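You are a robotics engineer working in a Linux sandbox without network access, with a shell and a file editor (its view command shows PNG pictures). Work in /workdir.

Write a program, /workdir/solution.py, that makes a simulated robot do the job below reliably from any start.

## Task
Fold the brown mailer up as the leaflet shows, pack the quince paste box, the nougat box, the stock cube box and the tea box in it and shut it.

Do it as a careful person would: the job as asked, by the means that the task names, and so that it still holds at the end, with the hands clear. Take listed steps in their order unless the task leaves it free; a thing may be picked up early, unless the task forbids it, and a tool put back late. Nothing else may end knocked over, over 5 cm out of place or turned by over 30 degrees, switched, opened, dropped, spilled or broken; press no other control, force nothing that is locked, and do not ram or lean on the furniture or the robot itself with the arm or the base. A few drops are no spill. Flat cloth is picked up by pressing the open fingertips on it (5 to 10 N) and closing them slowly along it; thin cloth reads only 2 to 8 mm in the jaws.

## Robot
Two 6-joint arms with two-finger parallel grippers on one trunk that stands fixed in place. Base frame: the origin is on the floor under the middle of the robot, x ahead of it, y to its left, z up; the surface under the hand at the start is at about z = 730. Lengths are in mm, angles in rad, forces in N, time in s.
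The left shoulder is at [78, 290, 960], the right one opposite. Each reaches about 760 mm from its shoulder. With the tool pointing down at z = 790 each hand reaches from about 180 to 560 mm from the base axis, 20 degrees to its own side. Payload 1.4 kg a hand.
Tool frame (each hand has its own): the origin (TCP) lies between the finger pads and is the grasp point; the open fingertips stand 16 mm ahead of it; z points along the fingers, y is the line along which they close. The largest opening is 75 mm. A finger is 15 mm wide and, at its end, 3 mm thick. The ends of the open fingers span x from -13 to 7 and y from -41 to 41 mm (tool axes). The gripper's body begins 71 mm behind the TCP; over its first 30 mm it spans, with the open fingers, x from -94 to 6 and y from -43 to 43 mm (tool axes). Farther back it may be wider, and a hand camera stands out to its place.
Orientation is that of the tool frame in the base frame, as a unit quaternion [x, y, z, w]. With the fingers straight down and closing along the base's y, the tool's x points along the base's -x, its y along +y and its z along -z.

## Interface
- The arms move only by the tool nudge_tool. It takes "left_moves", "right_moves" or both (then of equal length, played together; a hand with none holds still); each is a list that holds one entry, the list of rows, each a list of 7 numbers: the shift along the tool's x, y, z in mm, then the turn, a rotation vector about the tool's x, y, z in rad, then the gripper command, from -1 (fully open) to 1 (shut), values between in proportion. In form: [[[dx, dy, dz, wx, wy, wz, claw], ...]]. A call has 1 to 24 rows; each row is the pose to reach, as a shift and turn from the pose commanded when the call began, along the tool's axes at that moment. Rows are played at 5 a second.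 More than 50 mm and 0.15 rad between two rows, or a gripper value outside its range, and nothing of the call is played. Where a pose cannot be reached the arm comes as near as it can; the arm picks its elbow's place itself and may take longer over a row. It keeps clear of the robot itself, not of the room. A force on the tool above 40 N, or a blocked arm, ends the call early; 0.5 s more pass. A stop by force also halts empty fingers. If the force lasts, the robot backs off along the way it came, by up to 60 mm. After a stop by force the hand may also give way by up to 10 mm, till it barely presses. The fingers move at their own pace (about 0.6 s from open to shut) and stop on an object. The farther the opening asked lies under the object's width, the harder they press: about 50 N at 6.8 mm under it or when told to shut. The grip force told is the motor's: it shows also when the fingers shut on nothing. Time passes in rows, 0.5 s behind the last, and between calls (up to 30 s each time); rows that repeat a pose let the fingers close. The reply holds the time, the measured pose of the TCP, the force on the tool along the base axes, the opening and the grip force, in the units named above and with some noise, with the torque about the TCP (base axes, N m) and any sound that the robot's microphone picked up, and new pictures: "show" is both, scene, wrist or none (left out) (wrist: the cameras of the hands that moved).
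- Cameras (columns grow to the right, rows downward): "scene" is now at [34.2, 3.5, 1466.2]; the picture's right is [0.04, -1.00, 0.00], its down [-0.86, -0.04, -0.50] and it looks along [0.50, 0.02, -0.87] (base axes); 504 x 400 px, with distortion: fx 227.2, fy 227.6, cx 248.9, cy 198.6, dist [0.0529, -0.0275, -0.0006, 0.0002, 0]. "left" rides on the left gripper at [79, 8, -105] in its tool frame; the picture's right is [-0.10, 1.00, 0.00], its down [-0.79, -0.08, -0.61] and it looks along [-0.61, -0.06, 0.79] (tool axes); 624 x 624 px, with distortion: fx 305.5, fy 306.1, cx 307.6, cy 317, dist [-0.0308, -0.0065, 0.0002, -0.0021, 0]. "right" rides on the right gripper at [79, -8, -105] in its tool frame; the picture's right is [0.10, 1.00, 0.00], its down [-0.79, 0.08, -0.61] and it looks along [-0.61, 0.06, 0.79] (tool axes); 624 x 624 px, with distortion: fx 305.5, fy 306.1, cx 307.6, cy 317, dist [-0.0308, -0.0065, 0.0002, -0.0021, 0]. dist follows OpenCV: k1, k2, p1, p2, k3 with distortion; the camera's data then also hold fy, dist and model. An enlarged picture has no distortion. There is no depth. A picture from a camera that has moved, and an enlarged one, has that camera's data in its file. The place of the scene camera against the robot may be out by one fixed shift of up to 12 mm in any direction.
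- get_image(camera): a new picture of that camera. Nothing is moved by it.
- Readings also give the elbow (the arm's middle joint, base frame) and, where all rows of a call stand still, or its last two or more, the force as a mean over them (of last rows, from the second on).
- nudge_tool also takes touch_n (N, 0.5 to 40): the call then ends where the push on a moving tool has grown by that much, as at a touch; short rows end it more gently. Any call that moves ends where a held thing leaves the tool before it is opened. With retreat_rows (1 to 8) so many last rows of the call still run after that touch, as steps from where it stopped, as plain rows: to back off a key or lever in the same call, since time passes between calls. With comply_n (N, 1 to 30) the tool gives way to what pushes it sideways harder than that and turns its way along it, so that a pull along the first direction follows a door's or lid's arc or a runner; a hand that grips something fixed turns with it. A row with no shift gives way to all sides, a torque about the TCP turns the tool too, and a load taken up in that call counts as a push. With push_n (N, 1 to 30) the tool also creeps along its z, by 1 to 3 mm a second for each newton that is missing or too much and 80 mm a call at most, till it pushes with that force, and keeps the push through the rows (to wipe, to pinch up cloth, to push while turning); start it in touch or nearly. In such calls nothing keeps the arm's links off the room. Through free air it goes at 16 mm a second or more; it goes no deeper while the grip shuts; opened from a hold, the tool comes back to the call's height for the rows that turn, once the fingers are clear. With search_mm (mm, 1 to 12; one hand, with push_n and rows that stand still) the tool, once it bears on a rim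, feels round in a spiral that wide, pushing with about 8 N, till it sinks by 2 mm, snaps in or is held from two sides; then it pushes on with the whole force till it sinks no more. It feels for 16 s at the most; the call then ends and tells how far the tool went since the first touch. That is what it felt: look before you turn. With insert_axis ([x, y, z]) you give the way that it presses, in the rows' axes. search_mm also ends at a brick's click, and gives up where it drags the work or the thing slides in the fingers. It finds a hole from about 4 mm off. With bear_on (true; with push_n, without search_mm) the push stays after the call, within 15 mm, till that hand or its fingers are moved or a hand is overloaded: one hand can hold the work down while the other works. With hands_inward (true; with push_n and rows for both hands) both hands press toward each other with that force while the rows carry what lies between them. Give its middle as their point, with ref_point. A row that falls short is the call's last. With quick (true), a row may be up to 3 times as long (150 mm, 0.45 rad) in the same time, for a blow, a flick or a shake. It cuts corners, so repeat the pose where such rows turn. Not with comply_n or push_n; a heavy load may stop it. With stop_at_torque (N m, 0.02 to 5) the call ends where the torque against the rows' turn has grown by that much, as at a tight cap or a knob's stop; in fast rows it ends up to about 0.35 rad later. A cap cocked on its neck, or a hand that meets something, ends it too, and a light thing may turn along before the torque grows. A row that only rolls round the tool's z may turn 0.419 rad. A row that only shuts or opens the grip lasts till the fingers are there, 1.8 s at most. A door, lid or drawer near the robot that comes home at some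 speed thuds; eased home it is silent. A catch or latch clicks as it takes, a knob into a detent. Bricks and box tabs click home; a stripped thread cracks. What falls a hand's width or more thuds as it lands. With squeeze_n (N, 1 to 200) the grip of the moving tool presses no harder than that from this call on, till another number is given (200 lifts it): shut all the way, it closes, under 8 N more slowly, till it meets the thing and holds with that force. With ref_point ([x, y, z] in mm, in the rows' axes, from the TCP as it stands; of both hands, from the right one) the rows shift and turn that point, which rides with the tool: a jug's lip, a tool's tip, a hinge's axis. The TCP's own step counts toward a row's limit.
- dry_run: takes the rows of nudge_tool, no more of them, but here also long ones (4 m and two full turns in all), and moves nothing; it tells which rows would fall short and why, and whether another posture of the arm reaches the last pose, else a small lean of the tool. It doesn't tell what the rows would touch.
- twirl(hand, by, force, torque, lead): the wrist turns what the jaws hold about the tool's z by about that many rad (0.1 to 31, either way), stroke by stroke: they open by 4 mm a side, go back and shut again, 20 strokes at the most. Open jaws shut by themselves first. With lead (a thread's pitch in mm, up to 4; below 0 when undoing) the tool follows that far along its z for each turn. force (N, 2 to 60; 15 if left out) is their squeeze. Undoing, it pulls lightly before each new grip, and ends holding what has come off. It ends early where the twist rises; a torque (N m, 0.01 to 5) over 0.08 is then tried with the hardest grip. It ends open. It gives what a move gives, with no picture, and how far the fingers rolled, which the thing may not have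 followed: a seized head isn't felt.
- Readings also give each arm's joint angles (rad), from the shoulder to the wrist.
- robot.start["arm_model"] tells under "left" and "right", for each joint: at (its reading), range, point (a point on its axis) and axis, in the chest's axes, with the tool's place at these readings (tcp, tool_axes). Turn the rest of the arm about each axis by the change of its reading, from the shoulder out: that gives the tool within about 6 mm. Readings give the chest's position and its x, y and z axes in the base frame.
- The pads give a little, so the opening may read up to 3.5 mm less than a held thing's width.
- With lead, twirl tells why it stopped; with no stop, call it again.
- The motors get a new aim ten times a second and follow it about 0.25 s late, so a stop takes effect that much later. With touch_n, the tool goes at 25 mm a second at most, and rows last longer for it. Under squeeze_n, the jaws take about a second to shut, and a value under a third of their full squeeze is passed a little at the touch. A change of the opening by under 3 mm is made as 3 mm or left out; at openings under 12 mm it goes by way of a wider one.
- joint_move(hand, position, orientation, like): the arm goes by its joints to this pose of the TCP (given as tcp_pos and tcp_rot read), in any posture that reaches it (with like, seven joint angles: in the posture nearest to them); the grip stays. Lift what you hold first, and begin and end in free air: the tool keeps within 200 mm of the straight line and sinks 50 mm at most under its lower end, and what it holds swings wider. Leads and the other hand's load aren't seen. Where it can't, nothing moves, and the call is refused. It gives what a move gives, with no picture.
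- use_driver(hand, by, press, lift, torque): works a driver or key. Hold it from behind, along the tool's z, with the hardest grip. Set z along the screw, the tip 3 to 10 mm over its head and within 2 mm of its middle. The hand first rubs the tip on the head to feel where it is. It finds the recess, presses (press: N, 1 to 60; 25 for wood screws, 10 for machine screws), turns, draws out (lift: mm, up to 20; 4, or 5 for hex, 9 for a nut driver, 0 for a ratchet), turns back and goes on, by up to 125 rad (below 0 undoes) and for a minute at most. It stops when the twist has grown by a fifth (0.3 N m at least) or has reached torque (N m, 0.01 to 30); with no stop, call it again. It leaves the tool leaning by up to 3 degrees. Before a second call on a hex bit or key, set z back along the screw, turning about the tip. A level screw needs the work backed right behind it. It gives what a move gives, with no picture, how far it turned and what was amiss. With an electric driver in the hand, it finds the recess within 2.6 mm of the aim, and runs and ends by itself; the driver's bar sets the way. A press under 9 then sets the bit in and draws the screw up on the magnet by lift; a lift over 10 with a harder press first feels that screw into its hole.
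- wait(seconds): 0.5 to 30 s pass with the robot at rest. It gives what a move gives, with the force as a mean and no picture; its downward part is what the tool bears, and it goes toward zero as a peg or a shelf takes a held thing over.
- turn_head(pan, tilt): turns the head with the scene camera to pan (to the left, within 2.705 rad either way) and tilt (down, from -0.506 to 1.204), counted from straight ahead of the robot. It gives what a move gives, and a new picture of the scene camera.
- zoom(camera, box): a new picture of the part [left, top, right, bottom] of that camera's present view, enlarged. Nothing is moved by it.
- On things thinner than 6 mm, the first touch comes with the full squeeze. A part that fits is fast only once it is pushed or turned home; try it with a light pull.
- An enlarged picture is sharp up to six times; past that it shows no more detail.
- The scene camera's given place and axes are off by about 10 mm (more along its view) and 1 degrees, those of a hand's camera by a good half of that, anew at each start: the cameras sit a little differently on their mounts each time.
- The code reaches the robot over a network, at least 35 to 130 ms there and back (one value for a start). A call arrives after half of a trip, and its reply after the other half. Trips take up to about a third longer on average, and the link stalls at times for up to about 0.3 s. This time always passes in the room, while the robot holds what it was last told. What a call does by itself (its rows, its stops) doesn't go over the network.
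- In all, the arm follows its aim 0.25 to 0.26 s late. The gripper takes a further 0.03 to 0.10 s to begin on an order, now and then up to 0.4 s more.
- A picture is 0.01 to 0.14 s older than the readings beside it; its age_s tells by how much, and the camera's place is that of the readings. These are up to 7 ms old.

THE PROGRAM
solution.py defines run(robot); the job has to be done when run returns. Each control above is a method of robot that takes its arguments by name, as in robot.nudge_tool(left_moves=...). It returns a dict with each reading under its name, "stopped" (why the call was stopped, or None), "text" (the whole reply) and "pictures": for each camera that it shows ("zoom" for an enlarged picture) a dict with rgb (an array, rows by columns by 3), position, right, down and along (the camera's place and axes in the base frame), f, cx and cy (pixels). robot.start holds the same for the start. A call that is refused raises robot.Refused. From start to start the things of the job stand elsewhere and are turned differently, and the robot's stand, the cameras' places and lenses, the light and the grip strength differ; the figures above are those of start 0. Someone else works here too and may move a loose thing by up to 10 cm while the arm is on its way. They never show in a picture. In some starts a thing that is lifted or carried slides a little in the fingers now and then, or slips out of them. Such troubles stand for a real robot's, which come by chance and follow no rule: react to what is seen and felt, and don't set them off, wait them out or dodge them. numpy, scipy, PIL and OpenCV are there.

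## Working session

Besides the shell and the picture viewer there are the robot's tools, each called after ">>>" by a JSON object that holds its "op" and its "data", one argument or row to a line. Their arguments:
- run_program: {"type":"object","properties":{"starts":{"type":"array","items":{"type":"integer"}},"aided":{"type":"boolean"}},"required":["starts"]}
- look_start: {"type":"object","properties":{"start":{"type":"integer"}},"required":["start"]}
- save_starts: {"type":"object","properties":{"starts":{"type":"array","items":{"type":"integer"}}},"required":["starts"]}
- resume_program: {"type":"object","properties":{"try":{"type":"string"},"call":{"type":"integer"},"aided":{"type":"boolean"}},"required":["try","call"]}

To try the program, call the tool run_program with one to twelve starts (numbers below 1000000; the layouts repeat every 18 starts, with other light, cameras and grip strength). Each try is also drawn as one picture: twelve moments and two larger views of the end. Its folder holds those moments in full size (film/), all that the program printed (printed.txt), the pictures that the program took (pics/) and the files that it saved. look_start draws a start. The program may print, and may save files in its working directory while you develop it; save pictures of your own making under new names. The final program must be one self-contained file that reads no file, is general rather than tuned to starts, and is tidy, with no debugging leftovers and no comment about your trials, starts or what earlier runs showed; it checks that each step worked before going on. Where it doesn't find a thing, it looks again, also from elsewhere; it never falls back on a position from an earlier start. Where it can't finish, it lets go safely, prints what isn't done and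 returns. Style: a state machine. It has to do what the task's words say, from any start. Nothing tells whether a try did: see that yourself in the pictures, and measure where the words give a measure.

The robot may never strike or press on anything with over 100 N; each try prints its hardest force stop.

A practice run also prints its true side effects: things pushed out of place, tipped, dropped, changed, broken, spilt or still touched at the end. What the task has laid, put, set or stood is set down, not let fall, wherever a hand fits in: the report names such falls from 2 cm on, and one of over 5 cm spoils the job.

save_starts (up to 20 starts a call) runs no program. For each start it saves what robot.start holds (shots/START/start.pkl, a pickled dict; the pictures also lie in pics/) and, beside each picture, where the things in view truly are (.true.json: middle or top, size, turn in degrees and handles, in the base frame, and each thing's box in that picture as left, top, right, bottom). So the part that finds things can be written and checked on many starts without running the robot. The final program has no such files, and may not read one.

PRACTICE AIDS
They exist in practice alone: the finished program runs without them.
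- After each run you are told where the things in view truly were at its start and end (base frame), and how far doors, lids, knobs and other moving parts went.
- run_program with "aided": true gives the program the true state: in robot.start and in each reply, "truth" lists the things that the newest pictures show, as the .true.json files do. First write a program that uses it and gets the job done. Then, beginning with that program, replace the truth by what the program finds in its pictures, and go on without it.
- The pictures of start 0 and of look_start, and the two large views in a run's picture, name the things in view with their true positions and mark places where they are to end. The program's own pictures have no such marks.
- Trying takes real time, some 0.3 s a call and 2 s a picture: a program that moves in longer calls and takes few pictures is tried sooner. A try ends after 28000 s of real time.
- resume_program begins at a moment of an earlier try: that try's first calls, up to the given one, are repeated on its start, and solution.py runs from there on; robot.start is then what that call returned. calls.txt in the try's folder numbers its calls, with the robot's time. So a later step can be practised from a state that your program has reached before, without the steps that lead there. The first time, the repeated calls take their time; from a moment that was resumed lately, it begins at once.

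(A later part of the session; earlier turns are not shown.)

```bash
cd /workdir/dev; for f in y_shift.py y_prim.py y_roll.py y_side.py y_prop.py y_side2.py y_side3.py x16.py x19.py x27.py x29.py; do echo "#### $f"; cat $f; done
```

```text
#### y_shift.py
def shift(job, hand, su, sv, goal, N=3.0, W=14, tilt=9, flip=1, lean=1):
    rig = job.rig
    base = job.base
    R = axes(np.array([lean * su * sind(tilt), 0, -cosd(tilt)]), x=np.array([0, -flip, 0.]))
    low = -np.sign(R[2, 1]); key = (0, low * (W / 2 + 1.4), 16)
    local = lambda du, w: job.grip(R, key, np.array([su * 91.7 + du, sv * 29.5, w - HALF]))
    rig.play(rig.track(hand).swing(base @ local(0, 50), W).line(base @ local(0, 10), step=12).hold(2))
    rig.play(rig.track(hand).line(base @ local(0, 1), step=3).press((0, 0, -N), 2).line(base @ local(-6, 1), base @ local(6, 1), base @ local(0, 1), step=3).hold(2))
    mid = pose(None, (*BLANK_MIDDLE, 0))
    d, a = gap(base @ mid, goal @ mid); n = int(max(d, a * 120) / 6) + 1
    P = [blend(base @ mid, goal @ mid, i / n) @ inv(mid) @ local(0, 1) for i in range(n + 1)]
    t = rig.track(hand)
    for A, B in zip(P, P[1:]):
        t.line(B, force=0.5 * N * unit(carry(B, key) - carry(A, key)) - N * UP)
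    rig.play(t.hold(2))
    rig.play(rig.track(hand).press((0, 0, 0), 2).line(goal @ local(0, 60), step=15)); job.park(hand)
    view = snap(rig, 'after', carry(goal, RIM), 60)
    b, score = spot_blank(view); job.base, share = fit_blank(view, b)
    print('goal', goal[:2, 3], math.degrees(yaw_of(goal)), 'got', job.base[:2, 3], math.degrees(yaw_of(job.base)), share)
#### y_prim.py
def pin(job, hand, u, v, azimuth, pitch, xdir, N, H=0):
    rig, at, way = job.rig, job.at, job.way
    R = axes(way(cosd(azimuth) * cosd(pitch), sind(azimuth) * cosd(pitch), -sind(pitch)), x=way(*xdir))
    P = lambda w: job.grip(R, (0, 0, 16), at(u, v, w))
    rig.play(rig.track(hand).swing(P(70), 0).line(P(12), step=15).hold(1).line(P(4), step=3).press(way(H * cosd(azimuth), H * sind(azimuth), -N)).hold(1))
def unpin(job, hand, back=(0, 0, 70)):
    rig = job.rig; T = rig.arms[hand].tool()
    rig.play(rig.track(hand).press((0, 0, 0)).line(shifted(T, UP * 10), shifted(T, job.way(*back))))
def pry(job, hand, e, out, xdir, radius, H, V, angles, a=80, W=50):
    rig, at, way = job.rig, job.at, job.way; out = np.array(out, float)
    R = axes(way(*(-out * cosd(a)), -sind(a)), x=way(*xdir)); low = -np.sign(R[2, 1]); pt = (0, low * W / 2, 16)
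    tip = lambda d, w: job.grip(R, pt, at(*(e + out * d), w + 3 * cosd(a)))
    rig.play(rig.track(hand).swing(tip(10, 50), W).line(tip(6, 7), step=12).line(tip(6, 1), step=3).hold(1).line(tip(-9, 1), step=3).hold(1))
    rig.play(rig.track(hand).line(tip(-4, 1), force=way(*(-out * 4), -1)).press(way(*(-out * H), -1), 3).hold(1))
    view = [(*e, 0), (*(e - out * 100), 30)]
    tell(job, hand, 'load', 0, view, pt)
    arc = lambda th, sink=5: tip((radius - sink) * cosd(th) - radius, 1 + (radius - sink) * sind(th))
    for th in angles:
        f = V * min(1, th / 14)
        rig.play(rig.track(hand).line(arc(th), step=3, force=way(*(-out * (H * cosd(th) + f * sind(th))), f * cosd(th) - H * sind(th))))
        tell(job, hand, f'pry{th}', th == angles[-1], view, pt)
    rig.play(rig.track(hand).press((0, 0, 0), 3).line(arc(th, -15), tip(20, radius), tip(20, 90), step=10)); tell(job, hand, 'rel', 1, view, pt)
def lift_lid(job, hand, xdir, H=10, a=80, W=50, top=105):
    rig, at, way = job.rig, job.at, job.way
    R = axes(way(0, -cosd(a), -sind(a)), x=way(*xdir)); low = -np.sign(R[2, 1]); pt = (0, low * W / 2, 16)
    tip = lambda v, w: job.grip(R, pt, at(0, v, w + 3 * cosd(a)))
    t = rig.track(hand).swing(tip(285, 50), W).line(tip(281, 7), step=12).line(tip(281, 1), step=3).hold(1).line(tip(266, 1), step=3).hold(1)
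    t.line(tip(271, 1), force=way(0, -4, -1)).press(way(0, -H, -1), 2).hold(1)
    for h in np.arange(7, top + 1, 7):
        v = 271 - h * h / 330; c = unit([v - 85, h])
        t.line(tip(v, h), force=way(0, -H * c[0] - 1.5 * c[1], 1.5 * c[0] - H * c[1]))
    rig.play(t); tell(job, hand, 'top', 1, point=pt)
    rig.play(rig.track(hand).press((0, 0, 0), 3).line(tip(275, top + 5), tip(330, top + 5), step=10)); tell(job, hand, 'rel', 1, point=pt)
def lift_base(job, hand, xdir, H=10, V=2, a=80, W=50, top=70, u=35):
    rig, at, way = job.rig, job.at, job.way
    R = axes(way(0, cosd(a), -sind(a)), x=way(*xdir)); low = -np.sign(R[2, 1]); pt = (0, low * W / 2, 16)
    tip = lambda v, w: job.grip(R, pt, at(u, v, w + 3 * cosd(a)))
    t = rig.track(hand).swing(tip(-123, 50), W).line(tip(-119, 7), step=12).line(tip(-119, 1), step=3).hold(1).line(tip(-104, 1), step=3).hold(1)
    t.line(tip(-109, 1), force=way(0, 4, -1)).press(way(0, H, -1), 2).hold(1)
    arc = lambda th, r=165: tip(56.5 - r * cosd(th), 1 + r * sind(th))
    for th in np.arange(2.5, top + 1, 2.5):
        f = V * min(1, th / 15)
        t.line(arc(th), force=way(0, H * cosd(th) + f * sind(th), f * cosd(th) - H * sind(th)))
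        if th % 10 == 0: rig.play(t); tell(job, hand, f'lift{th}', th in (30, 70), point=pt); t = rig.track(hand)
    rig.play(rig.track(hand).line(arc(top - 15), force=way(0, 5 * cosd(top - 15), -5 * sind(top - 15)), step=10).line(arc(top - 30, 170), force=(0, 0, 0), step=10).line(arc(top - 30, 240))); tell(job, hand, 'rel', 1, point=pt)
#### y_roll.py
def pin2(job, hand, u, v, pitch, N, H=0, lean=0.2):
    rig, at, way = job.rig, job.at, job.way
    R = axes(way(-lean, -cosd(pitch), -sind(pitch)), x=way(1, 0, 0))
    P = lambda w: job.grip(R, (0, 0, 16), at(u, v, w))
    rig.play(rig.track(hand).swing(P(70), 0).line(P(12), step=15).hold(1).line(P(4), step=3).press(way(0, -H, -N)).hold(1))
def hold_front(job, be, al, lean=27, u=0, r=24):
    d = np.array([0, -cosd(al), sind(al)]); P = np.array([u, 56.5 - 113 * cosd(be), HALF + 113 * sind(be)]) + r * d
    R = axes(job.way(*(-d * cosd(lean) - np.array([sind(lean), 0, 0]))), x=job.way(1, 0, 0))
    return job.grip(R, (0, 0, 16), job.at(*P))
def load_front(job, al, fv, fw, M=0, r=24):
    F = np.array([0, fv, fw]); m = np.cross(-r * np.array([0, -cosd(al), sind(al)]), F) + np.array([-M, 0, 0])
    return np.r_[job.way(*F), job.way(*m)]
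def roll_rows(job, t, angles):
    for be in angles:
        H = min(10, be / 9, 10 - (be - 110) / 10); V = 2.7
        t.line(hold_front(job, be, min(be, 132)), step=12, force=load_front(job, be, H * cosd(be) + V * sind(be), V * cosd(be) - H * sind(be)))
    return t
def unroll_rows(job, t):
    for be in (130, 120, 110, 100, 90, 80):
        f = (be - 80) / 60; t.line(hold_front(job, be, be), step=12, force=load_front(job, be, f * (8 * cosd(be) + 2 * sind(be)), f * (2 * cosd(be) - 8 * sind(be))))
    return t
#### y_side.py
def grip_front(job, al, xs, u, lean=27, r=24, base=None):
    base = job.base if base is None else base
    d = np.array([0, -cosd(al), sind(al)])
    R = axes(-d * cosd(lean) - np.array([xs * sind(lean), 0, 0]), x=np.array([xs, 0., 0]))
    return base @ job.grip(R, (0, 0, 16), np.array([u, -56.5, 0]) + r * d)
def side_tool(s, pitch, yaw):
    """Tool from side s, pitched down, its tail swung toward the front by yaw; camera toward the front."""
    R = axes(np.array([-s * cosd(pitch), 0, -sind(pitch)]), x=np.array([0, -1., 0]))
    return R @ rot([0, -math.radians(yaw), 0])
def ear_pose(job, s, end, wall, e, r=38, h=24, pitch=45, yaw=25, off=6.5):
    a, n = r * cosd(e) + off * sind(e), r * sind(e) - off * cosd(e)
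    P = np.array([s * (95 + a), end * (56.5 + h * cosd(wall) - n * sind(wall)), h * sind(wall) + n * cosd(wall)])
    return job.base @ job.grip(side_tool(s, pitch, yaw), (0, 0, 14), P)
def ear_force(job, s, end, wall, e, f):
    return f * job.way(-s * sind(e), -end * cosd(e) * sind(wall), cosd(e) * cosd(wall))
def flap_pose(job, s, to, ti, r, v, pitch, yaw, W=0, off=3.5):
    """Tip of the inner finger on the inner wall, r from its crease; to, ti: angles of outer and inner wall from flat."""
    tm = (to + ti) / 2
    u = 98.2 + 57.2 * cosd(to) + 6.8 * cosd(tm) + r * cosd(ti) + off * sind(ti)
    w = 57.2 * sind(to) + 6.8 * sind(tm) + r * sind(ti) - off * cosd(ti)
    R = side_tool(s, pitch, yaw); k = -s * np.sign(R[0, 1]) if abs(R[0, 1]) > 0.1 else 1
    return job.base @ job.grip(R, (0, k * (W / 2 + 1.5), 15), np.array([s * u, v, w]))
def hold_load(job, al, N, M, base=None, r=24):
    B = (job.base if base is None else base)[:3, :3]
    F = np.array([0, 0, -N]); m = np.cross(-r * np.array([0, -cosd(al), sind(al)]), F) + np.array([-M, 0, 0])
    return np.r_[B @ F, B @ m]
def bring(job, hand, xs, u, goal, al=90):
    rig = job.rig; up = lambda B: shifted(B, UP * 8)
    t = rig.track(hand).line(grip_front(job, al, xs, u, base=up(job.base)), force=np.zeros(6))
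    n = int(max(gap(job.base, goal)[0] / 20, gap(job.base, goal)[1] / 0.08)) + 1
    for i in range(1, n + 1):
        t.line(grip_front(job, al, xs, u, base=up(blend(job.base, goal, i / n))))
    job.base = goal
    rig.play(t.hold(1).line(grip_front(job, al, xs, u), step=4).hold(1))
def fold_ear(job, hand, end, wall, top=152):
    rig = job.rig; s = -SIDE[hand]
    yaw = lambda e: np.interp(e, (0, 150), (0, 35 if end > 0 else 15))
    P = lambda e, **k: ear_pose(job, s, end, wall, e, pitch=44, yaw=yaw(e), **k)
    A = P(0, off=24)
    t = job.reach(hand, shifted(A, job.way(s * 55, 0, 55)), 0).line(A, step=15)
    for e in np.arange(0, top + 1, top / 10):
        t.line(P(e), force=ear_force(job, s, end, wall, e, 2.2 * min(1, e / 20)))
    rig.play(t.hold(1)); tell(job, hand, f'ear{end}', 1, BOX)
    t = rig.track(hand)
    for e in (135, 115, 95, 75, 55):
        t.line(P(e), force=ear_force(job, s, end, wall, e, max(0, (e - 85) / 35)))
    rig.play(t.line(shifted(P(55), job.way(s * 55, 0, 55)))); tell(job, hand, 'out', 0, BOX)
    job.angles[hand + (' back ear' if end > 0 else ' front ear')] = 76
BOX = ((-150, -60, 0), (100, -60, 0), (100, 60, 0), (-150, 60, 0), (-100, 0, 100))
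def flap_force(job, s, ti, f):
    return f * job.way(-s * sind(ti), 0, cosd(ti))
def straddle(job, s, w, v=-5, u=95.5, yaw=27):
    return job.base @ job.grip(side_tool(s, 90, yaw), (0, 0, 16), np.array([s * u, v, w]))
def raise_side(job, hand, xs, ug):
    rig = job.rig; s = -SIDE[hand]; holder = OTHER[hand]
    P = lambda to, ti, r=40, W=0: flap_pose(job, s, to, ti, r, -12, np.clip(ti - 40, 35, 90), np.interp(ti, (0, 120), (10, 27)), W)
    A = shifted(P(0, 0), UP * 12)
    rig.play(job.reach(hand, shifted(A, job.way(s * 45, 0, 30)), 0).line(shifted(A, job.way(s * 40, 0, 0)), step=15),
             rig.track(holder).line(grip_front(job, 90, xs, ug, base=shifted(job.base, UP * 32)), force=np.zeros(6), step=10))
    rig.play(rig.track(hand).line(A, step=12).hold(1)); tell(job, hand, 'under', 1, BOX)
    rig.play(rig.track(hand).line(P(20, 26), step=8), rig.track(holder).line(grip_front(job, 93, xs, ug), step=8).press(hold_load(job, 90, 13, 400)).hold(1)); tell(job, hand, 'down', 0, BOX)
    for goal in (50, 70, 90):
        t = rig.track(hand)
        for to in np.arange(goal - 20, goal + 1, 5): t.line(P(to, to + 20), force=flap_force(job, s, to + 20, 1.9))
        rig.play(t.hold(1)); tell(job, hand, f'outer{goal}', goal != 70, BOX)
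    for ti, W in ((125, 0), (140, 10), (160, 40), (180, 75), (200, 75), (220, 75)):
        rig.play(rig.track(hand).line(P(90, ti, 40, W), opening=W, step=8, force=flap_force(job, s, ti, 4.5)).hold(1)); tell(job, hand, f'inner{ti}', ti in (140, 180, 220), BOX)
#### y_prop.py
def prop_ear(job, hand, top=-140, al=60):
    rig = job.rig; s = -SIDE[hand]; holder = OTHER[hand]
    rig.play(rig.track(holder).line(grip_front(job, al, 1, 0), force=hold_load(job, al, 10, 0)).hold(1))
    def P(e, off=-6.5):
        a, n = 44 * cosd(e) + off * sind(e), 44 * sind(e) - off * cosd(e)
        at = np.array([s * (95 + a), 60 - n, np.interp(-e, (10, 60), (7.5, 14))])
        return job.base @ job.grip(side_tool(s, 37, np.interp(-e, (60, 140), (0, -25))), (0, 0, 14), at)
    push = lambda e, f: -f * job.way(-s * sind(e), -cosd(e), 0)
    A = P(0, -20)
    t = job.reach(hand, shifted(A, job.way(s * 35, 0, 45)), 0).line(A, step=15)
    for e in np.linspace(0, top, 11):
        t.line(P(e), force=push(e, 1.8 * min(1, -e / 20)))
    rig.play(t.hold(1)); tell(job, hand, f'prop', 1, BOX2)
    t = rig.track(hand)
    for e in (-120, -100, -80, -60, -45):
        t.line(P(e), force=push(e, max(0, (-e - 65) / 35)))
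    rig.play(t.line(shifted(P(-45), job.way(s * 35, 0, 45)))); tell(job, hand, 'out', 1, BOX2)
    job.angles[hand + ' back ear'] = -60
BOX2 = ((150, -60, 0), (-100, -60, 0), (-100, 60, 0), (150, 120, 0), (100, 60, 100))
#### y_side2.py
def holder_to(job, al, N=0, M=0, lift=0, tilt=0, step=8):
    hand, xs, u = job.hold
    B = shifted(job.base, UP * lift) @ hinge(np.array([0, 56.5, 0]), np.array([-1., 0, 0]), math.radians(tilt))
    return job.rig.track(hand).line(grip_front(job, al, xs, u, base=B), force=hold_load(job, al, N, M), step=step)
def regrip(job, hand, xs, u, N=4):
    rig = job.rig; al = job.angles['front']
    rig.play(job.reach(hand, grip_front(job, al, xs, u, r=85), 40).line(grip_front(job, al, xs, u), step=12).hold(1).hold(4, 0))
    assert rig.reply[hand + '_gripper_width'] > 1; job.angles['front'] = 90; job.hold = (hand, xs, u)
    rig.play(holder_to(job, 90, N, 100))
def resync(job, tag, **k):
    sync(job, tag, **k); hand, xs, u = job.hold
    job.hold = (hand, xs, carry(inv(job.base) @ job.rig.where(hand), (0, 0, 16))[0])
def fold_ear(job, hand, end, wall, top=152):
    rig = job.rig; s = -SIDE[hand]
    yaw = lambda e: np.interp(e, (0, 150), (0, 35) if end > 0 else (10, 25))
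    pitch = lambda e: 44 if end > 0 else np.interp(e, (0, 90), (50, 70))
    P = lambda e, **k: ear_pose(job, s, end, wall, e, pitch=pitch(e), yaw=yaw(e), **k)
    A = P(0, off=24)
    t = job.reach(hand, shifted(A, job.way(s * 55, 0, 55)), 0).line(A, step=15)
    for e in np.arange(0, top + 1, top / 10):
        t.line(P(e), force=ear_force(job, s, end, wall, e, 1.8 * min(1, e / 20)))
    rig.play(t.hold(1)); tell(job, hand, f'ear{end}', 1, BOX)
    t = rig.track(hand)
    for e in (135, 115, 95, 75, 60):
        t.line(P(e), force=ear_force(job, s, end, wall, e, max(0, (e - 85) / 40)))
    rig.play(t.line(shifted(P(60), job.way(s * 55, 0, 55)))); tell(job, hand, 'out', 0, BOX)
    job.angles[hand + (' back ear' if end > 0 else ' front ear')] = 80
def raise_side(job, hand):
    rig = job.rig; s = -SIDE[hand]
    P = lambda to, ti, r=40, W=0: flap_pose(job, s, to, ti, r, -12, np.clip(ti - 40, 35, 90), np.interp(ti, (0, 120), (10, 27)), W)
    A = shifted(P(0, 0), UP * 12)
    rig.play(job.reach(hand, shifted(A, job.way(s * 45, 0, 30)), 0).line(shifted(A, job.way(s * 40, 0, 0)), step=15), holder_to(job, 85, lift=32))
    rig.play(rig.track(hand).line(A, step=12).hold(1)); tell(job, hand, 'under', 0, BOX)
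    rig.play(rig.track(hand).line(P(20, 26), step=8), holder_to(job, 82).press(hold_load(job, 82, 13, 80)).hold(1)); tell(job, hand, 'down', 0, BOX)
    t = rig.track(hand)
    for to in np.arange(25, 91, 5): t.line(P(to, to + min(20, to - 19)), force=flap_force(job, s, to + 20, 1.7))
    rig.play(t.hold(1)); tell(job, hand, f'outer', 1, BOX)
    rig.play(holder_to(job, 93, 13, 400).hold(1)); tell(job, hand, f'braced', 0, BOX)
    for ti, W in ((125, 0), (140, 10), (160, 40), (180, 75), (200, 75), (220, 75)):
        rig.play(rig.track(hand).line(P(90, ti, 40, W), opening=W, step=8, force=flap_force(job, s, ti, 3)).hold(1))
        if ti in (160, 220): tell(job, hand, f'inner{ti}', 0, BOX)
    for W, w in ((55, 20), (35, 15), (20, 14), (12, 14), (7, 14)):
        rig.play(rig.track(hand).line(straddle(job, s, w, -12), opening=W, force=(0, 0, -2 * (W > 30)), step=4).hold(1))
        if W in (20, 7): tell(job, hand, f'W{W}', 0, BOX); print(rig.reply[hand + '_gripper_width'], rig.reply[hand + '_finger_force'])
#### y_side3.py
def brace_pose(job, xs, u, W, al=87, inner=-14, w=HALF):
    """Inner fingertip on the base at v = inner; the outer finger W from it, outside the front wall."""
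    d = np.array([0, -cosd(al), sind(al)]); R = axes(-d * cosd(27) - np.array([xs * sind(27), 0, 0]), x=np.array([xs, 0., 0]))
    k = np.sign(R[1, 1])
    return job.base @ job.grip(R, (3, k * W / 2, 16), np.array([u, inner, w]))
def side_pose(job, s, to, ti, r=40, W=0, v=-12):
    return flap_pose(job, s, to, ti, r, v, np.clip(ti - 40, 35, 90), np.interp(ti, (0, 120), (10, 27)), W)
def pre_raise(job, hand):
    rig = job.rig; s = -SIDE[hand]; P = lambda *a, **k: side_pose(job, s, *a, **k)
    A = shifted(P(0, 0), UP * 12)
    rig.play(job.reach(hand, shifted(A, job.way(s * 45, 0, 30)), 0).line(shifted(A, job.way(s * 40, 0, 0)), step=15), holder_to(job, 85, lift=32))
    rig.play(rig.track(hand).line(A, step=12).hold(1))
    rig.play(rig.track(hand).line(P(20, 26), step=8), holder_to(job, 82).press(hold_load(job, 82, 13, 80)).hold(1))
    t = rig.track(hand)
    for to in np.arange(25, 91, 5): t.line(P(to, to + min(20, to - 19)), force=flap_force(job, s, to + 20, 1.7))
    for to in (75, 60, 45, 35): t.line(P(to, to + 5), force=flap_force(job, s, to, max(0, (to - 50) / 30)))
    rig.play(t.hold(1)); tell(job, hand, f'pre', 1, BOX)
def to_brace(job, N=12):
    rig = job.rig; hand, xs, u = job.hold
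    rig.play(holder_to(job, 64).hold(3, 75).line(brace_pose(job, xs, u, 75, 80, w=14), step=10).line(brace_pose(job, xs, u, 75, 83), step=4).press((0, 0, -N)).hold(1)); tell(job, hand, 'pinned', 1, BOX)
    t = rig.track(hand)
    for W in (68, 61, 54, 49, 45): t.line(brace_pose(job, xs, u, W, np.interp(W, (45, 75), (87, 83))), opening=W)
    rig.play(t.hold(2)); tell(job, hand, 'braced', 1, BOX)
def roll_side(job, hand):
    rig = job.rig; s = -SIDE[hand]; P = lambda *a, **k: side_pose(job, s, *a, **k)
    t = rig.track(hand)
    for to in np.arange(45, 91, 5): t.line(P(to, to + 12), force=flap_force(job, s, to + 12, np.interp(to, (45, 90), (0, 1.7))))
    rig.play(t.hold(1)); tell(job, hand, f'outer', 0, BOX)
    for ti, W in ((125, 0), (140, 10), (160, 40), (180, 75), (200, 75), (220, 75)):
        rig.play(rig.track(hand).line(P(90, ti, 40, W), opening=W, step=8, force=flap_force(job, s, ti, 3)).hold(1))
        if ti in (160, 180, 220): tell(job, hand, f'inner{ti}', 0, BOX)
    for W, w in ((55, 20), (35, 15), (20, 14), (12, 14), (7, 14)):
        rig.play(rig.track(hand).line(straddle(job, s, w, -12), opening=W, force=(0, 0, -2 * (W > 30)), step=4).hold(1))
        if W in (20, 12, 7): tell(job, hand, f'W{W}', W == 7, BOX); print(rig.reply[hand + '_gripper_width'], rig.reply[hand + '_finger_force'])
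#### x16.py
def grasps(arm, box, places):
    for tilt in (0, 10, -10, 20, -20, 30, -30, 40, -40, 50, -50):
        for flip in (0, np.pi):
            G = pose(rot([0, math.radians(tilt), 0]) @ rot([0, 0, flip]) @ DOWN, (0, 0, 0))
            G[:3, 3] = (0, 0, -5 + 6 * abs(sind(tilt))) - G[:3, 2] * 16 + G[:3, 2] * np.array([1,1,0]) * 6
            for P in places:
                q, miss = arm.solve(box @ G)
                if miss < 1 and all(arm.solve(shifted(B @ G, UP * h))[1] < 1 for B, h in ((box, 45), (P, 0), (P, 45))):
                    yield G, P
def run(robot):
    job = restore(Job, robot, '/workdir/runs/008_start11/ck_cal.pkl'); rig = job.rig
    try:
        view = rig.look([(150, -650, TABLE), (150, 650, TABLE), (800, -650, TABLE), (800, 650, TABLE)]); keep(view.rgb, 'all')
        for name, hand, x in (('nougat box', 'right', 330), ('tea box', 'right', 470), ('stock cube box', 'left', 330), ('quince paste box', 'left', 470)):
            near = spot_box(view, name); v = rig.look(near, 75); keep(v.rgb, name)
            box = fit_box(v, name, near); print(name, box[:3, 3], math.degrees(yaw_of(box)))
            G, P = next(grasps(rig.arms[hand], box, [flat_pose(x, SIDE[hand] * 430, a, box[2, 3]) for a in (0, np.pi)]))
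            A, B = box @ G, P @ G
            rig.play(rig.track(hand).swing(shifted(A, UP * 45), 75).line(A, step=12).hold(1).hold(4, BOXES[name][1] - 8))
            print(rig.reply[hand + '_gripper_width'], rig.reply[hand + '_finger_force'])
            rig.play(rig.track(hand).line(shifted(A, UP * 35), step=15).swing(shifted(B, UP * 35)).line(B, step=10).hold(2).hold(3, 75).line(shifted(B, UP * 45)))
            job.park(hand)
        P = lambda x, y, psi: flat_pose(x, y, math.radians(psi - 90), TABLE + HALF)
        shift(job, 'left', -1, 1, P(390, 80, -95))
        checkpoint(job, 'side')
    finally:
        sheets()
#### x19.py
def run(robot):
    job = restore(Job, robot, '/workdir/runs/035_start11/ck_pinched.pkl'); rig = job.rig
    try:
        at, way = job.at, job.way
        P = lambda x, y, psi: flat_pose(x, y, math.radians(psi - 90), TABLE + HALF)
        def roll(t, be):
            H = min(10, be / 9, 10 - (be - 110) / 10); V = 2.7
            return t.line(hold_front(job, be, be), step=12, force=load_front(job, be, H * cosd(be) + V * sind(be), V * cosd(be) - H * sind(be)))
        for goal in (45, 72, 92):
            t = rig.track('left')
            for be in (goal - 20, goal - 10, goal): roll(t, be)
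            rig.play(t.hold(1))
        print('room', room_between(*[a.balls(a.q, 0) for a in rig.arms.values()]))
        unpin(job, 'right', (0, 140, 30)); job.park('right')
        for be in (102, 115, 128, 138):
            rig.play(roll(rig.track('left'), be).hold(1))
        rig.play(rig.track('left').press(load_front(job, 138, -4, -13)).hold(1)); tell(job, 'left', 'press')
        t = rig.track('left')
        for be in (130, 120, 110, 100, 90, 80):
            f = (be - 80) / 60; t.line(hold_front(job, be, be), step=12, force=load_front(job, be, f * (8 * cosd(be) + 2 * sind(be)), f * (2 * cosd(be) - 8 * sind(be))))
        rig.play(t.hold(1)); tell(job, 'left', 'back')
        for goal in (50, 20, 0):
            t = rig.track('left')
            for be in (goal + 20, goal + 10, goal):
                M = min(300, (80 - be) * 13); t.line(hold_front(job, be, 80), step=12, force=load_front(job, 80, 0, -2 - M / 113 / max(cosd(be), .5), M))
            rig.play(t.hold(1)); tell(job, 'left', f'down{goal}', goal != 20)
        checkpoint(job, 'down')
        for al in (100, 112, 120):
            rig.play(rig.track('left').line(hold_front(job, 0, al), force=load_front(job, al, 0, -6, 300)).hold(1)); tell(job, 'left', f'front{al}', al == 120)
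        rig.play(rig.track('left').line(hold_front(job, 0, 90), force=load_front(job, 90, 0, -6, 130)).hold(1)); tell(job, 'left', f'front90')
        checkpoint(job, 'up')
    finally:
        sheets()
#### x27.py
def run(robot):
    job = restore(Job, robot, '/workdir/runs/037_start11/ck_up.pkl'); rig = job.rig
    try:
        P = lambda x, y, psi: flat_pose(x, y, math.radians(psi - 90), TABLE + HALF)
        job.angles = {'front': 90, 'back': 66}
        bring(job, 'left', 1, 0, P(440, 110, -40))
        prop_ear(job, 'right')
        job.park('right')
        rig.play(rig.track('left').line(grip_front(job, 62, 1, 0), force=np.zeros(6)).hold(3, 30).line(grip_front(job, 62, 1, 0, r=90))); job.park('left')
        job.angles['front'] = 62; job.angles['back'] = 72
        sync(job, 'free', ('front', 'back', 'lid'))
        regrip(job, 'right', 1, 45)
        bring(job, 'right', 1, 45, P(445, 25, 0))
        job.base = P(420, 0, 0); job.angles['back'] = 80
        rig.play(holder_to(job, 90, 4, 100).press(hold_load(job, 90, 10, 100)).hold(1)); resync(job, 'held')
        rig.play(holder_to(job, 90, 10, 100))
        fold_ear(job, 'left', 1, 80, top=155)
        fold_ear(job, 'left', -1, 90, top=150)
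        checkpoint(job, 'ears')
        raise_side(job, 'left'); s = -1
        checkpoint(job, 'squeezed')
        for tilt in (3, 6):
            B = job.base @ hinge(np.array([0, 56.5, 0]), np.array([-1., 0, 0]), math.radians(tilt))
            rig.play(rig.track('left').line(B @ inv(job.base) @ straddle(job, s, 14, -12), force=(0, 0, -10), step=2).hold(2), holder_to(job, 92, -4, 300, tilt=tilt, step=2))
            tell(job, 'left', f'tilt{tilt}', 1, BOX)
        checkpoint(job, 'tilted')
    finally:
        sheets()
#### x29.py
def run(robot):
    job = restore(Job, robot, '/workdir/runs/051_start11/ck_ears.pkl'); rig = job.rig
    try:
        pre_raise(job, 'left'); job.angles['left outer'] = 50
        resync(job, 'pre', loose=('back', 'lid', 'left outer'))
        checkpoint(job, 'pre')
        to_brace(job)
        checkpoint(job, 'braced')
        roll_side(job, 'left')
        checkpoint(job, 'squeezed')
        rig.play(rig.track('left').hold(3, 50).line(straddle(job, -1, 100, -12)).hold(1)); job.park('left'); tell(job, 'left', f'out', 1, BOX)
    finally:
        sheets()
```

View /workdir/runs/053_start11/sheet0.png

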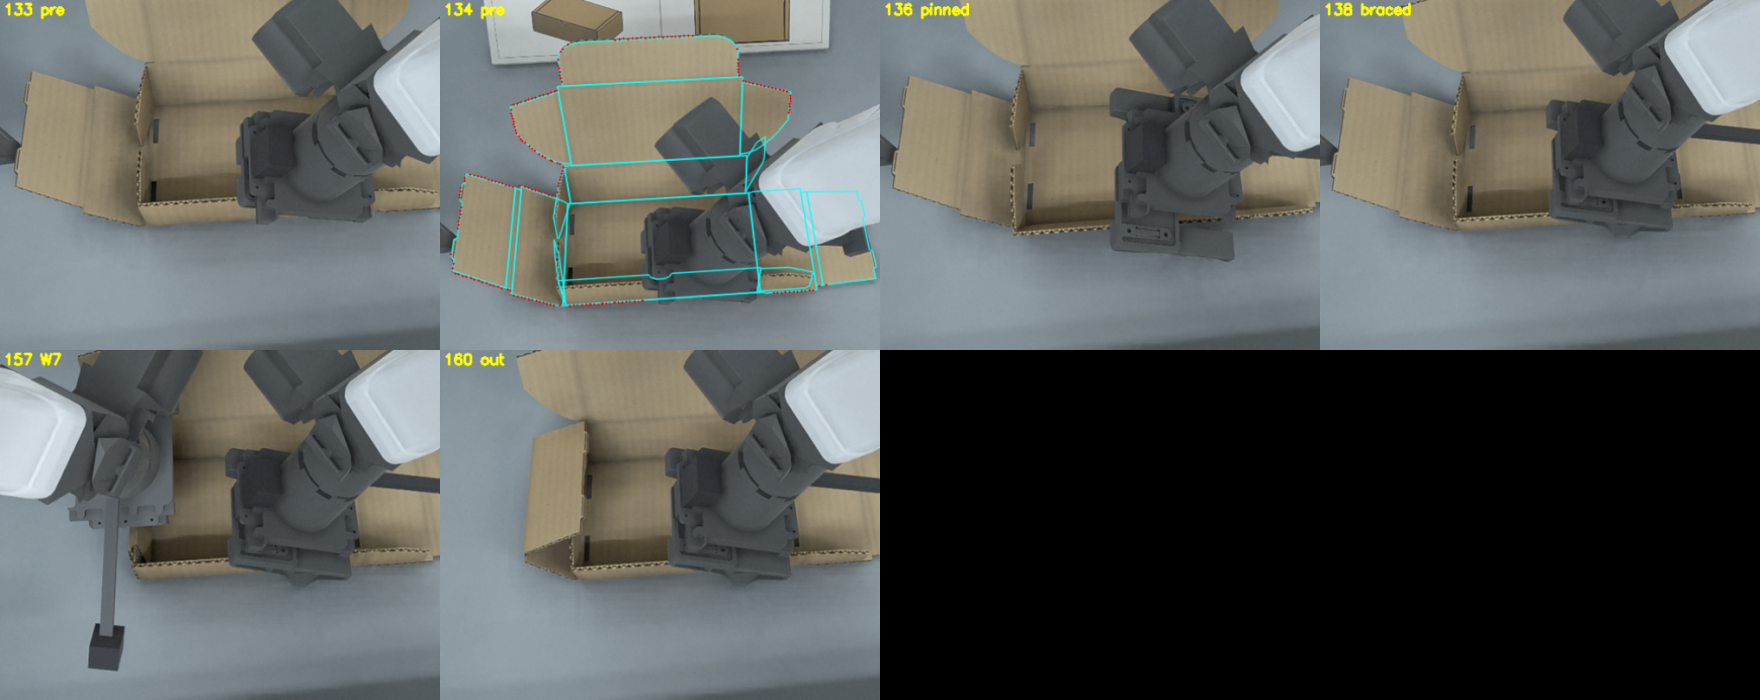

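```bash
cd /workdir; cat runs/053_start11/printed.txt; ls runs/053_start11 pics; cat shots/11/pics/000_scene.true.json 2>/dev/null | head -c 3500; ls shots/11
```

```text
pre tip [-184.  -11.   61.] lag [-0.  1.  2.] F [ 0. -2.  1.] [133]  [423.0, -8.0, 733.0] -92.0 1 back=79 front=84 Lbe=82 Lfe=87 Linner=1 Louter=40 Ltop=1
pre fit [427.   -7.8] -92.0 moved [ 8.3 -0.2] {'back': 78, 'lid': 3, 'Louter': 42} share 0.89 [134]  [423.0, -8.0, 733.0] -92.0 1 back=79 front=84 Lbe=82 Lfe=87 Linner=1 Louter=40 Ltop=1
CHECKPOINT pre call 134
pinned tip [ 43. -56.   5.] lag [ 1. -4.  5.] F [ 1. -1. 18.] [136]  [423.0, -11.0, 733.0] -92.0 1 back=79 front=62 Lbe=82 Lfe=87 Linner=1 Louter=40 Ltop=1
braced tip [ 44. -54.   4.] lag [  2. -17.   1.] F [ 2. -5. 16.] [138]  [420.0, -11.0, 731.0] -92.0 0 back=84 front=74 Lbe=82 Lfe=87 Linner=1 Louter=39
CHECKPOINT braced call 138
outer tip [-91. -13. 103.] lag [ 3. -2. -0.] F [-1.  0. -2.] [140]  [420.0, -11.0, 731.0] -92.0 0 back=84 front=74 Lbe=90 Lfe=90 Linner=5 Louter=90 Ltop=6 Lwing=-1
inner160 tip [-78. -13.  79.] lag [ 2. -1. -1.] F [-1.  0.  2.] [144]  [420.0, -11.0, 731.0] -92.0 0 back=84 front=74 Lbe=93 Lfe=98 Linner=13 Louter=91 Ltop=57 Lwing=-1
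inner180 tip [-86. -13.  67.] lag [ 6. -2.  1.] F [1. 0. 3.] [146]  [420.0, -11.0, 731.0] -92.0 0 back=84 front=74 Lbe=90 Lfe=100 Linner=22 Louter=90 Ltop=66 Lwing=-1
inner220 tip [-99. -13.  39.] lag [-1. -1.  2.] F [ 2. -1.  3.] [149]  [420.0, -11.0, 731.0] -92.0 0 back=84 front=74 Lbe=89 Lfe=89 Linner=83 Louter=88 Ltop=49 Lwing=-1
W20 tip [-88.  -9.  20.] lag [7. 2. 4.] F [ 1. -3.  5.] [153]  [421.0, -9.0, 731.0] -92.0 0 back=84 front=76 Lbe=90 Lfe=90 Linner=118 Louter=90 Ltop=41 Lwing=-1
23.5 28.5
W12 tip [-92.  -9.  20.] lag [3. 3. 4.] F [-0. -1.  2.] [155]  [421.0, -9.0, 731.0] -92.0 0 back=84 front=76 Lbe=90 Lfe=90 Linner=120 Louter=90 Ltop=49 Lwing=-1
15.8 26.8
W7 tip [-94. -10.  19.] lag [2. 2. 4.] F [-1. -0.  0.] [157]  [421.0, -9.0, 731.0] -92.0 0 back=84 front=77 Lbe=90 Lfe=90 Linner=124 Louter=90 Ltop=53 Lwing=-1
9.9 24.8
CHECKPOINT squeezed call 157
out tip [-474. -152.  213.] lag [-1.  2. -1.] F [ 0.  2. -1.] [160]  [421.0, -9.0, 731.0] -91.0 0 back=84 front=75 Lfe=86 Rbe=-67
pics:

runs/053_start11:
calls.txt
ck_braced.pkl
ck_pre.pkl
ck_squeezed.pkl
film
film.png
pics
printed.txt
sheet0.png
solution.py
{"time_s": 0.0, "things": [{"name": "brown mailer", "centre": [392.0, 9.0, 731.0], "size": [196.0, 113.0, 3.0], "yaw": -80.0, "tilt": 0, "foot_top_z": [730.0, 733.0], "box": [199, 236, 262, 279]}, {"name": "quince paste box", "centre": [584.0, 423.0, 739.0], "size": [80.0, 52.0, 19.0], "yaw": 153.0, "tilt": 0, "foot_top_z": [730.0, 749.0]}, {"name": "brown mailer inside", "top": [396.0, 10.0, 733.0], "size": [152.0, 86.0], "yaw": -80.0}, {"name": "nougat box", "centre": [426.0, -305.0, 739.0], "size": [110.0, 36.0, 18.0], "yaw": -129.0, "tilt": 0, "foot_top_z": [730.0, 748.0], "box": [299, 227, 331, 251]}, {"name": "stock cube box", "centre": [591.0, 259.0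, 739.0], "size": [74.0, 50.0, 18.0], "yaw": -99.0, "tilt": 0, "foot_top_z": [730.0, 748.0], "box": [152, 208, 175, 221]}, {"name": "tea box", "centre": [580.0, -180.0, 739.0], "size": [72.0, 54.0, 19.0], "yaw": -139.0, "tilt": 0, "foot_top_z": [730.0, 749.0]}, {"name": "brown mailer left inner wall", "centre": [360.0, 197.0, 731.0], "handles": [[356.0, 217.0, 731.0]], "moves": "turns", "axis": [0.99, 0.17, 0.0], "pivot": [364.0, 169.0, 731.0], "now": 0.0, "shut_open": [90.0, 0.0], "box": [164, 254, 184, 288]}, {"name": "brown mailer left wall top", "centre": [365.0, 166.0, 731.0], "moves": "turns", "axis": [0.99, 0.17, 0.0], "pivot": [366.0, 163.0, 731.0], "now": 0.0, "shut_open": [90.0, 0.0], "box": [181, 254, 186, 284]}, {"name": "brown mailer left outer wall", "centre": [370.0, 135.0, 731.0], "moves": "turns", "axis": [0.99, 0.17, 0.0], "pivot": [375.0, 106.0, 731.0], "now": -0.0, "shut_open": [90.0, 0.0], "box": [183, 248, 204, 284]}, {"name": "brown mailer left front ear", "centre": [289.0, 113.0, 731.0], "handles": [[290.0, 133.0, 731.0]], "moves": "turns", "axis": [0.99, 0.17, 0.0], "pivot": [291.0, 88.0, 731.0], "now": -0.0, "shut_open": [90.0, 0.0], "box": [189, 280, 207, 298]}, {"name": "brown mailer left back ear", "centre": [454.0, 142.0, 731.0], "handles": [[447.0, 160.0, 731.0]], "moves": "turns", "axis": [0.99, 0.17, 0.0], "pivot": [460.0, 118.0, 731.0], "now": 0.0, "shut_open": [90.0, 0.0], "box": [185, 235, 200, 251]}, {"name": "brown mailer right front ear", "centre": [330.0, -123.0, 731.0], "handles": [[337.0, -141.0, 731.0]], "moves": "turns", "axis": [-0.99, -0.17, 0.0], "pivot": [324.0, -99.0, 731.0], "now": -0.0, "shut_open": [90.0, 0.0], "box": [261, 261, 278, 280]}, {"name": "brown mailer front wall", "centre": [309.0, -5.0, 731.0], "moves": "turns",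 "axis": [-0.17, 0.99, 0.0], "pivot": [336.0, 0.0, 731.0], "now": 0.0, "shut_open": [90.0, 0.0], "box": [205, 264, 266, 297]}, {"name": "brown mailer right outer wall", "centre": [414.0, -116.0, 731.0], "moves": "turns", "axis": [-0.99, -0.17, 0.0], "pivot": [409.0, -87.0, 731.0], "now": -0.0, "shut_open": [90.0, 0.0], "box": [253, 238, 278, 264]}, {"name": "brown mailer left lid wing", "centre": [541.0, 145.0, 731.0], "handles": [[549.0, 166.0, 731.0]], "moves": "turns", "axis": [0.99, 0.17, 0.0], "pivot": [542.0, 124.0, 731.0], "now": 0.0, "shut_open": [90.0, 0.0], "box": [185, 213, 200, 234]}, {"name": "brown mailer right wall top", "centre": [419.0, -147.0, 731.0], "moves": "turns", "axis": [-0.99, -0.17, 0.0], "pivot": [419.0, -144.0, 731.0], "now": 0.0, "shut_open": [90.0, 0.0], "box": [269, 239, 278, 259]}]}pics
start.pkl
```

```bash
cd /workdir; for r in 049 050 051 052; do echo == $r; cut -c1-230 runs/${r}_start11/printed.txt; done; ls start0 start0/pics; ls runs | tail -30 | tr '\n' ' '
```

```text
== 049
N8 tip [-99. -14.  16.] lag [-3. -2.  1.] F [-2. -0. 12.] [169]  [402.0, 4.0, 731.0] -90.0 0 back=82 front=92 Lbe=90 Lfe=90 Linner=113 Louter=90 Ltop=67
8.8 20.8
N16 tip [-99. -17.  14.] lag [-4. -4. -1.] F [ 0.  0. 19.] [171]  [402.0, 4.0, 731.0] -90.0 0 back=82 front=92 Lbe=90 Lfe=90 Linner=113 Louter=90 Ltop=67
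8.8 21.1
N24 tip [-101.  -20.   10.] lag [-5. -8. -5.] F [-0.  1. 24.] [173]  [402.0, 4.0, 731.0] -90.0 0 back=82 front=92 Lbe=90 Lfe=90 Linner=113 Louter=90 Ltop=67
8.8 21.0
   <174> left hand out of reach, approached as far as the arm can: row 1 (row 1: the arm would meet the robot's body; short by 7.0 mm and 0.017 rad)
Traceback (most recent call last):
  File "solution.py", line 984, in run
    rig.play(rig.track('left').press((0, 0, -N), 3).hold(2)); tell(job, 'left', f'N{N}', N in (16, 30), BOX); print(rig.reply['left_gripper_width'], rig.reply['left_finger_force'])
    ~~~~~~~~^^^^^^^^^^^^^^^^^^^^^^^^^^^^^^^^^^^^^^^^^^^^^^^^
  File "solution.py", line 352, in play
    raise Trouble(f"a move was cut short: {self.reply['stopped'] or short[0]}")
<run_path>.Trouble: a move was cut short: left hand out of reach, approached as far as the arm can: row 1 (row 1: the arm would meet the robot's body; short by 7.0 mm and 0.017 rad)
== 050
prop tip [64. 92. 14.] lag [ 0. -0. -0.] F [1. 1. 0.] [106]  [440.0, 108.0, 735.0] -130.0 3 back=69 front=62 Rbe=-140
out tip [166.  86.  56.] lag [ 1. -1. -1.] F [-1. -0. -2.] [108]  [440.0, 108.0, 736.0] -130.0 4 back=70 front=63 Rbe=-98
free tip [-176. -347.  213.] lag [ 4. -1. -1.] F [ 2. -0. -1.] [112]  [443.0, 109.0, 736.0] -129.0 3 front=62
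brought tip [ 45. -54.  28.] lag [-0.  2.  2.] F [-2. -0.  4.] [117]  [436.0, 29.0, 732.0] -90.0 0 back=80 front=90 Rbe=-49
held tip [ 42. -51.  26.] lag [-3.  6.  1.] F [-2.  2. 12.] [119]  [422.0, 10.0, 733.0] -89.0 1 back=80 front=89 Rbe=-71
ear-1 tip [-67. -29.  26.] lag [-3.  3.  2.] F [-3.  4. -1.] [122]  [422.0, 9.0, 732.0] -89.0 1 back=80 front=89 Lfe=169
out tip [-177.  -30.   77.] lag [-1. -1. -2.] F [ 1. -1. -1.] [124]  [422.0, 9.0, 732.0] -89.0 1 back=80 front=89 Lfe=89
ear1 tip [-62.  43.  32.] lag [2. 7. 5.] F [-0. -0.  0.] [127]  [423.0, 6.0, 732.0] -91.0 0 back=83 front=92 Lbe=150 Lfe=89
out tip [-177.   31.   82.] lag [-1. -1.  0.] F [ 0.  0. -0.] [129]  [423.0, 6.0, 732.0] -91.0 0 front=92 Lbe=77 Lfe=69
CHECKPOINT ears call 129
under tip [-204.  -12.    6.] lag [-2.  0. -2.] F [-2.  1. -2.] [132]  [418.0, -1.0, 750.0] -90.0 10 back=80 front=79 Lbe=77 Lfe=69 Louter=2
down tip [-197.  -11.   32.] lag [-2.  1. -4.] F [-2.  2. -3.] [134]  [419.0, 4.0, 731.0] -90.0 0 back=83 front=91 Lbe=77 Lfe=69 Linner=14 Louter=5 Ltop=21
outer50 tip [-150.  -16.   91.] lag [ 5. -4.  5.] F [-1.  1. -1.] [136]  [419.0, 4.0, 731.0] -90.0 0 front=91 Lbe=77 Lfe=69 Ltop=31
outer70 tip [-117.  -14.  104.] lag [ 5. -2.  4.] F [-1.  0. -2.] [138]  [419.0, 4.0, 731.0] -90.0 0 front=92 Lbe=77 Lfe=69 Ltop=31
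outer90 tip [-79. -13. 104.] lag [ 8. -1.  1.] F [-1. -2.  0.] [140]  [419.0, 4.0, 731.0] -90.0 0 back=83 front=92 Lbe=77 Lfe=69
inner125 tip [-59. -16.  96.] lag [17. -5. -3.] F [-2. -1.  1.] [142]  [419.0, 4.0, 731.0] -90.0 0 back=83 front=92 Lbe=77 Lfe=69
inner140 tip [-60. -18.  87.] lag [13. -6. -5.] F [-1. -1. -0.] [144]  [419.0, 4.0, 731.0] -90.0 0 back=83 front=92 Lbe=77 Lfe=69
inner160 tip [-79. -23.  69.] lag [  0. -11. -11.] F [-0.  0.  2.] [146]  [419.0, 4.0, 731.0] -90.0 0 back=83 front=92 Lbe=77 Lfe=69 Ltop=31
inner180 tip [-102.  -28.   50.] lag [ -9. -16. -15.] F [1. 1. 1.] [148]  [419.0, 4.0, 731.0] -90.0 0 front=92 Lbe=77 Lfe=69 Ltop=31
inner200 tip [-111.  -28.   37.] lag [-18. -16. -14.] F [-0.  0.  1.] [150]  [419.0, 4.0, 732.0] -90.0 0 back=83 front=92 Lbe=77 Lfe=69 Ltop=31
inner220 tip [-123.  -23.   27.] lag [-23. -11. -11.] F [-0. -1.  3.] [152]  [419.0, 4.0, 732.0] -90.0 0 back=83 front=92 Lbe=77 Lfe=69 Ltop=31
CHECKPOINT over call 152
W55 tip [-100.  -20.   17.] lag [-4. -7. -4.] F [-1. -1.  1.] [154]  [419.0, 4.0, 732.0] -90.0 0 back=83 front=92 Lbe=77 Lfe=69 Ltop=31
54.6 0.0
W35 tip [-97. -18.  13.] lag [-2. -5. -3.] F [-1. -1.  2.] [156]  [419.0, 4.0, 732.0] -90.0 0 back=83 front=92 Lbe=77 Lfe=73 Ltop=31
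35.0 0.0
W20 tip [-95. -14.  15.] lag [ 0. -2. -1.] F [-0. -1. -0.] [158]  [419.0, 4.0, 732.0] -90.0 0 back=83 front=92 Lbe=77 Lfe=84 Ltop=31
19.8 0.0
W12 tip [-95. -13.  15.] lag [ 1. -1. -0.] F [-0.  0. -1.] [160]  [419.0, 4.0, 732.0] -90.0 0 back=83 front=92 Lbe=77 Lfe=90 Ltop=31
11.9 0.2
W6 tip [-95. -13.  15.] lag [ 1. -1. -0.] F [-1.  0. -0.] [162]  [419.0, 4.0, 732.0] -90.0 0 back=83 front=92 Lbe=77 Lfe=97 Ltop=31
5.9 0.4
CHECKPOINT squeezed call 162
== 051
prop tip [64. 93. 13.] lag [ 0.  0. -1.] F [ 1. -0. -1.] [106]  [440.0, 108.0, 735.0] -130.0 3 back=69 front=63 Rbe=-140
out tip [166.  85.  56.] lag [ 1. -1. -1.] F [-2.  0. -2.] [108]  [440.0, 108.0, 736.0] -130.0 4 back=70 front=63 Rbe=-98
free fit [450.7 112. ] -128.8 moved [-8.4  6.9] {'front': 56, 'back': 75, 'lid': -2} share 0.62 [112]  [441.0, 111.0, 736.0] -129.0 3 front=62
held fit [427.2   0.5] -90.6 moved [-0.5  7.2] {'back': 81, 'lid': 0} share 0.91 [118]  [423.0, 0.0, 732.0] -90.0 1 back=81 front=90 Rbe=-74
ear1 tip [-65.  45.  29.] lag [-2.  5.  1.] F [-2. -4.  3.] [122]  [425.0, -3.0, 733.0] -91.0 2 back=78 front=92 Lbe=160 Lwing=-2
out tip [-174.   32.   84.] lag [-0.  0. -0.] F [ 1.  1. -2.] [124]  [425.0, -3.0, 733.0] -91.0 2 back=78 front=92 Lbe=82 Lwing=-1
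ear-1 tip [-66. -28.  24.] lag [-1.  3.  0.] F [-1.  4.  0.] [126]  [424.0, -3.0, 733.0] -91.0 1 back=79 front=92 Lbe=82 Lfe=166
out tip [-175.  -28.   79.] lag [-1. -2.  1.] F [ 0.  1. -1.] [128]  [424.0, -3.0, 733.0] -91.0 1 back=79 front=92 Lbe=82 Lfe=87
CHECKPOINT ears call 128
under tip [-200.  -12.    7.] lag [ 2. -0. -1.] F [-1.  2. -2.] [131]  [426.0, -6.0, 753.0] -91.0 11 back=79 front=74 Lbe=82 Lfe=87
down tip [-196.  -13.   32.] lag [-0. -1. -4.] F [-2.  2. -3.] [133]  [423.0, -8.0, 733.0] -92.0 1 back=79 front=84 Lbe=82 Lfe=87 Linner=7 Louter=12 Ltop=8
outer tip [-85. -13. 103.] lag [ 3. -1.  1.] F [-2. -2. -0.] [135]  [423.0, -8.0, 733.0] -92.0 1 front=84 Lbe=90 Lfe=90 Linner=6 Louter=90 Ltop=7 Lwing=-1
braced tip [-85. -13. 103.] lag [ 3. -1.  1.] F [-2. -1.  0.] [137]  [423.0, -8.0, 731.0] -92.0 0 back=84 front=92 Lbe=90 Lfe=90 Linner=6 Louter=90 Ltop=7 Lwing=-1
inner160 tip [-76. -12.  81.] lag [ 3. -0.  1.] F [-0. -1.  3.] [141]  [423.0, -8.0, 731.0] -92.0 0 front=92 Lbe=90 Lfe=90 Linner=13 Louter=90 Ltop=54 Lwing=-1
inner220 tip [-96. -12.  39.] lag [ 2. -1.  1.] F [2. 1. 4.] [145]  [423.0, -8.0, 731.0] -92.0 0 back=84 front=92 Lbe=90 Lfe=90 Linner=64 Louter=90 Ltop=68 Lwing=-1
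W20 tip [-85. -13.  18.] lag [10. -1.  3.] F [ 1. -2. -0.] [149]  [423.0, -8.0, 731.0] -92.0 0 back=84 front=92 Lbe=90 Lfe=90 Linner=98 Louter=90 Ltop=69 Lwing=-1
19.8 0.5
W7 tip [-89. -13.  18.] lag [ 6. -1.  3.] F [ 1. -1. -0.] [152]  [423.0, -8.0, 731.0] -92.0 0 back=84 front=92 Lbe=90 Lfe=90 Linner=111 Louter=90 Ltop=69 Lwing=-1
9.0 14.9
CHECKPOINT squeezed call 152
tilt3 tip [-90. -15.  19.] lag [ 5. -3.  0.] F [-0. -2. 11.] [154]  [425.0, -8.0, 737.0] -91.0 3 back=84 front=92 Lbe=90 Lfe=90 Linner=111 Louter=90 Ltop=69 Lwing=-1
tilt6 tip [-90. -13.  22.] lag [ 5. -3. -0.] F [-1. -2. 12.] [156]  [426.0, -8.0, 740.0] -91.0 6 back=84 front=92 Lbe=90 Lfe=90 Linner=111 Louter=90 Ltop=69 Lwing=-1
CHECKPOINT tilted call 156
== 052
al87 tip [-89. -15.  20.] lag [ 6. -2.  4.] F [-1. -2.  2.] [154]  [423.0, -8.0, 734.0] -92.0 2 back=84 front=91 Lbe=90 Lfe=90 Linner=111 Louter=90 Ltop=69 Lwing=-1
N10 tip [-89. -16.  15.] lag [ 6. -4. -0.] F [ 2. -0. 12.] [156]  [423.0, -8.0, 732.0] -92.0 0 back=84 front=89 Lbe=90 Lfe=90 Linner=111 Louter=90 Ltop=69 Lwing=-1
9.0 14.8
N18 tip [-89. -18.  12.] lag [ 6. -6. -3.] F [ 1. -1. 17.] [158]  [423.0, -8.0, 731.0] -92.0 0 back=84 front=88 Lbe=90 Lfe=90 Linner=111 Louter=90 Ltop=70 Lwing=-1
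9.0 16.0
open tip [-89. -13.  17.] lag [ 6. -1.  1.] F [ 1. -2.  0.] [160]  [423.0, -8.0, 732.0] -92.0 0 back=84 front=88 Lbe=89 Lfe=89 Linner=105 Louter=89 Ltop=65 Lwing=-1
out tip [-467. -143.  216.] lag [ 1. -0.  2.] F [ 2. -1. -1.] [164]  [423.0, -8.0, 732.0] -92.0 0 back=84 front=88 Lfe=87 Rbe=-68
start0:
pics

start0/pics:
000_left.json
000_left.png
000_right.json
000_right.png
000_scene.json
000_scene.png
024_start11 025_start11 026_start11 027_start11 028_start11 029_start11 030_start11 031_start11 032_start11 033_start11 034_start11 035_start11 036_start11 037_start11 038_start11 039_start11 040_start11 041_start11 042_start11 043_start11 044_start11 045_start11 046_start11 047_start11 048_start11 049_start11 050_start11 051_start11 052_start11 053_start11 
```

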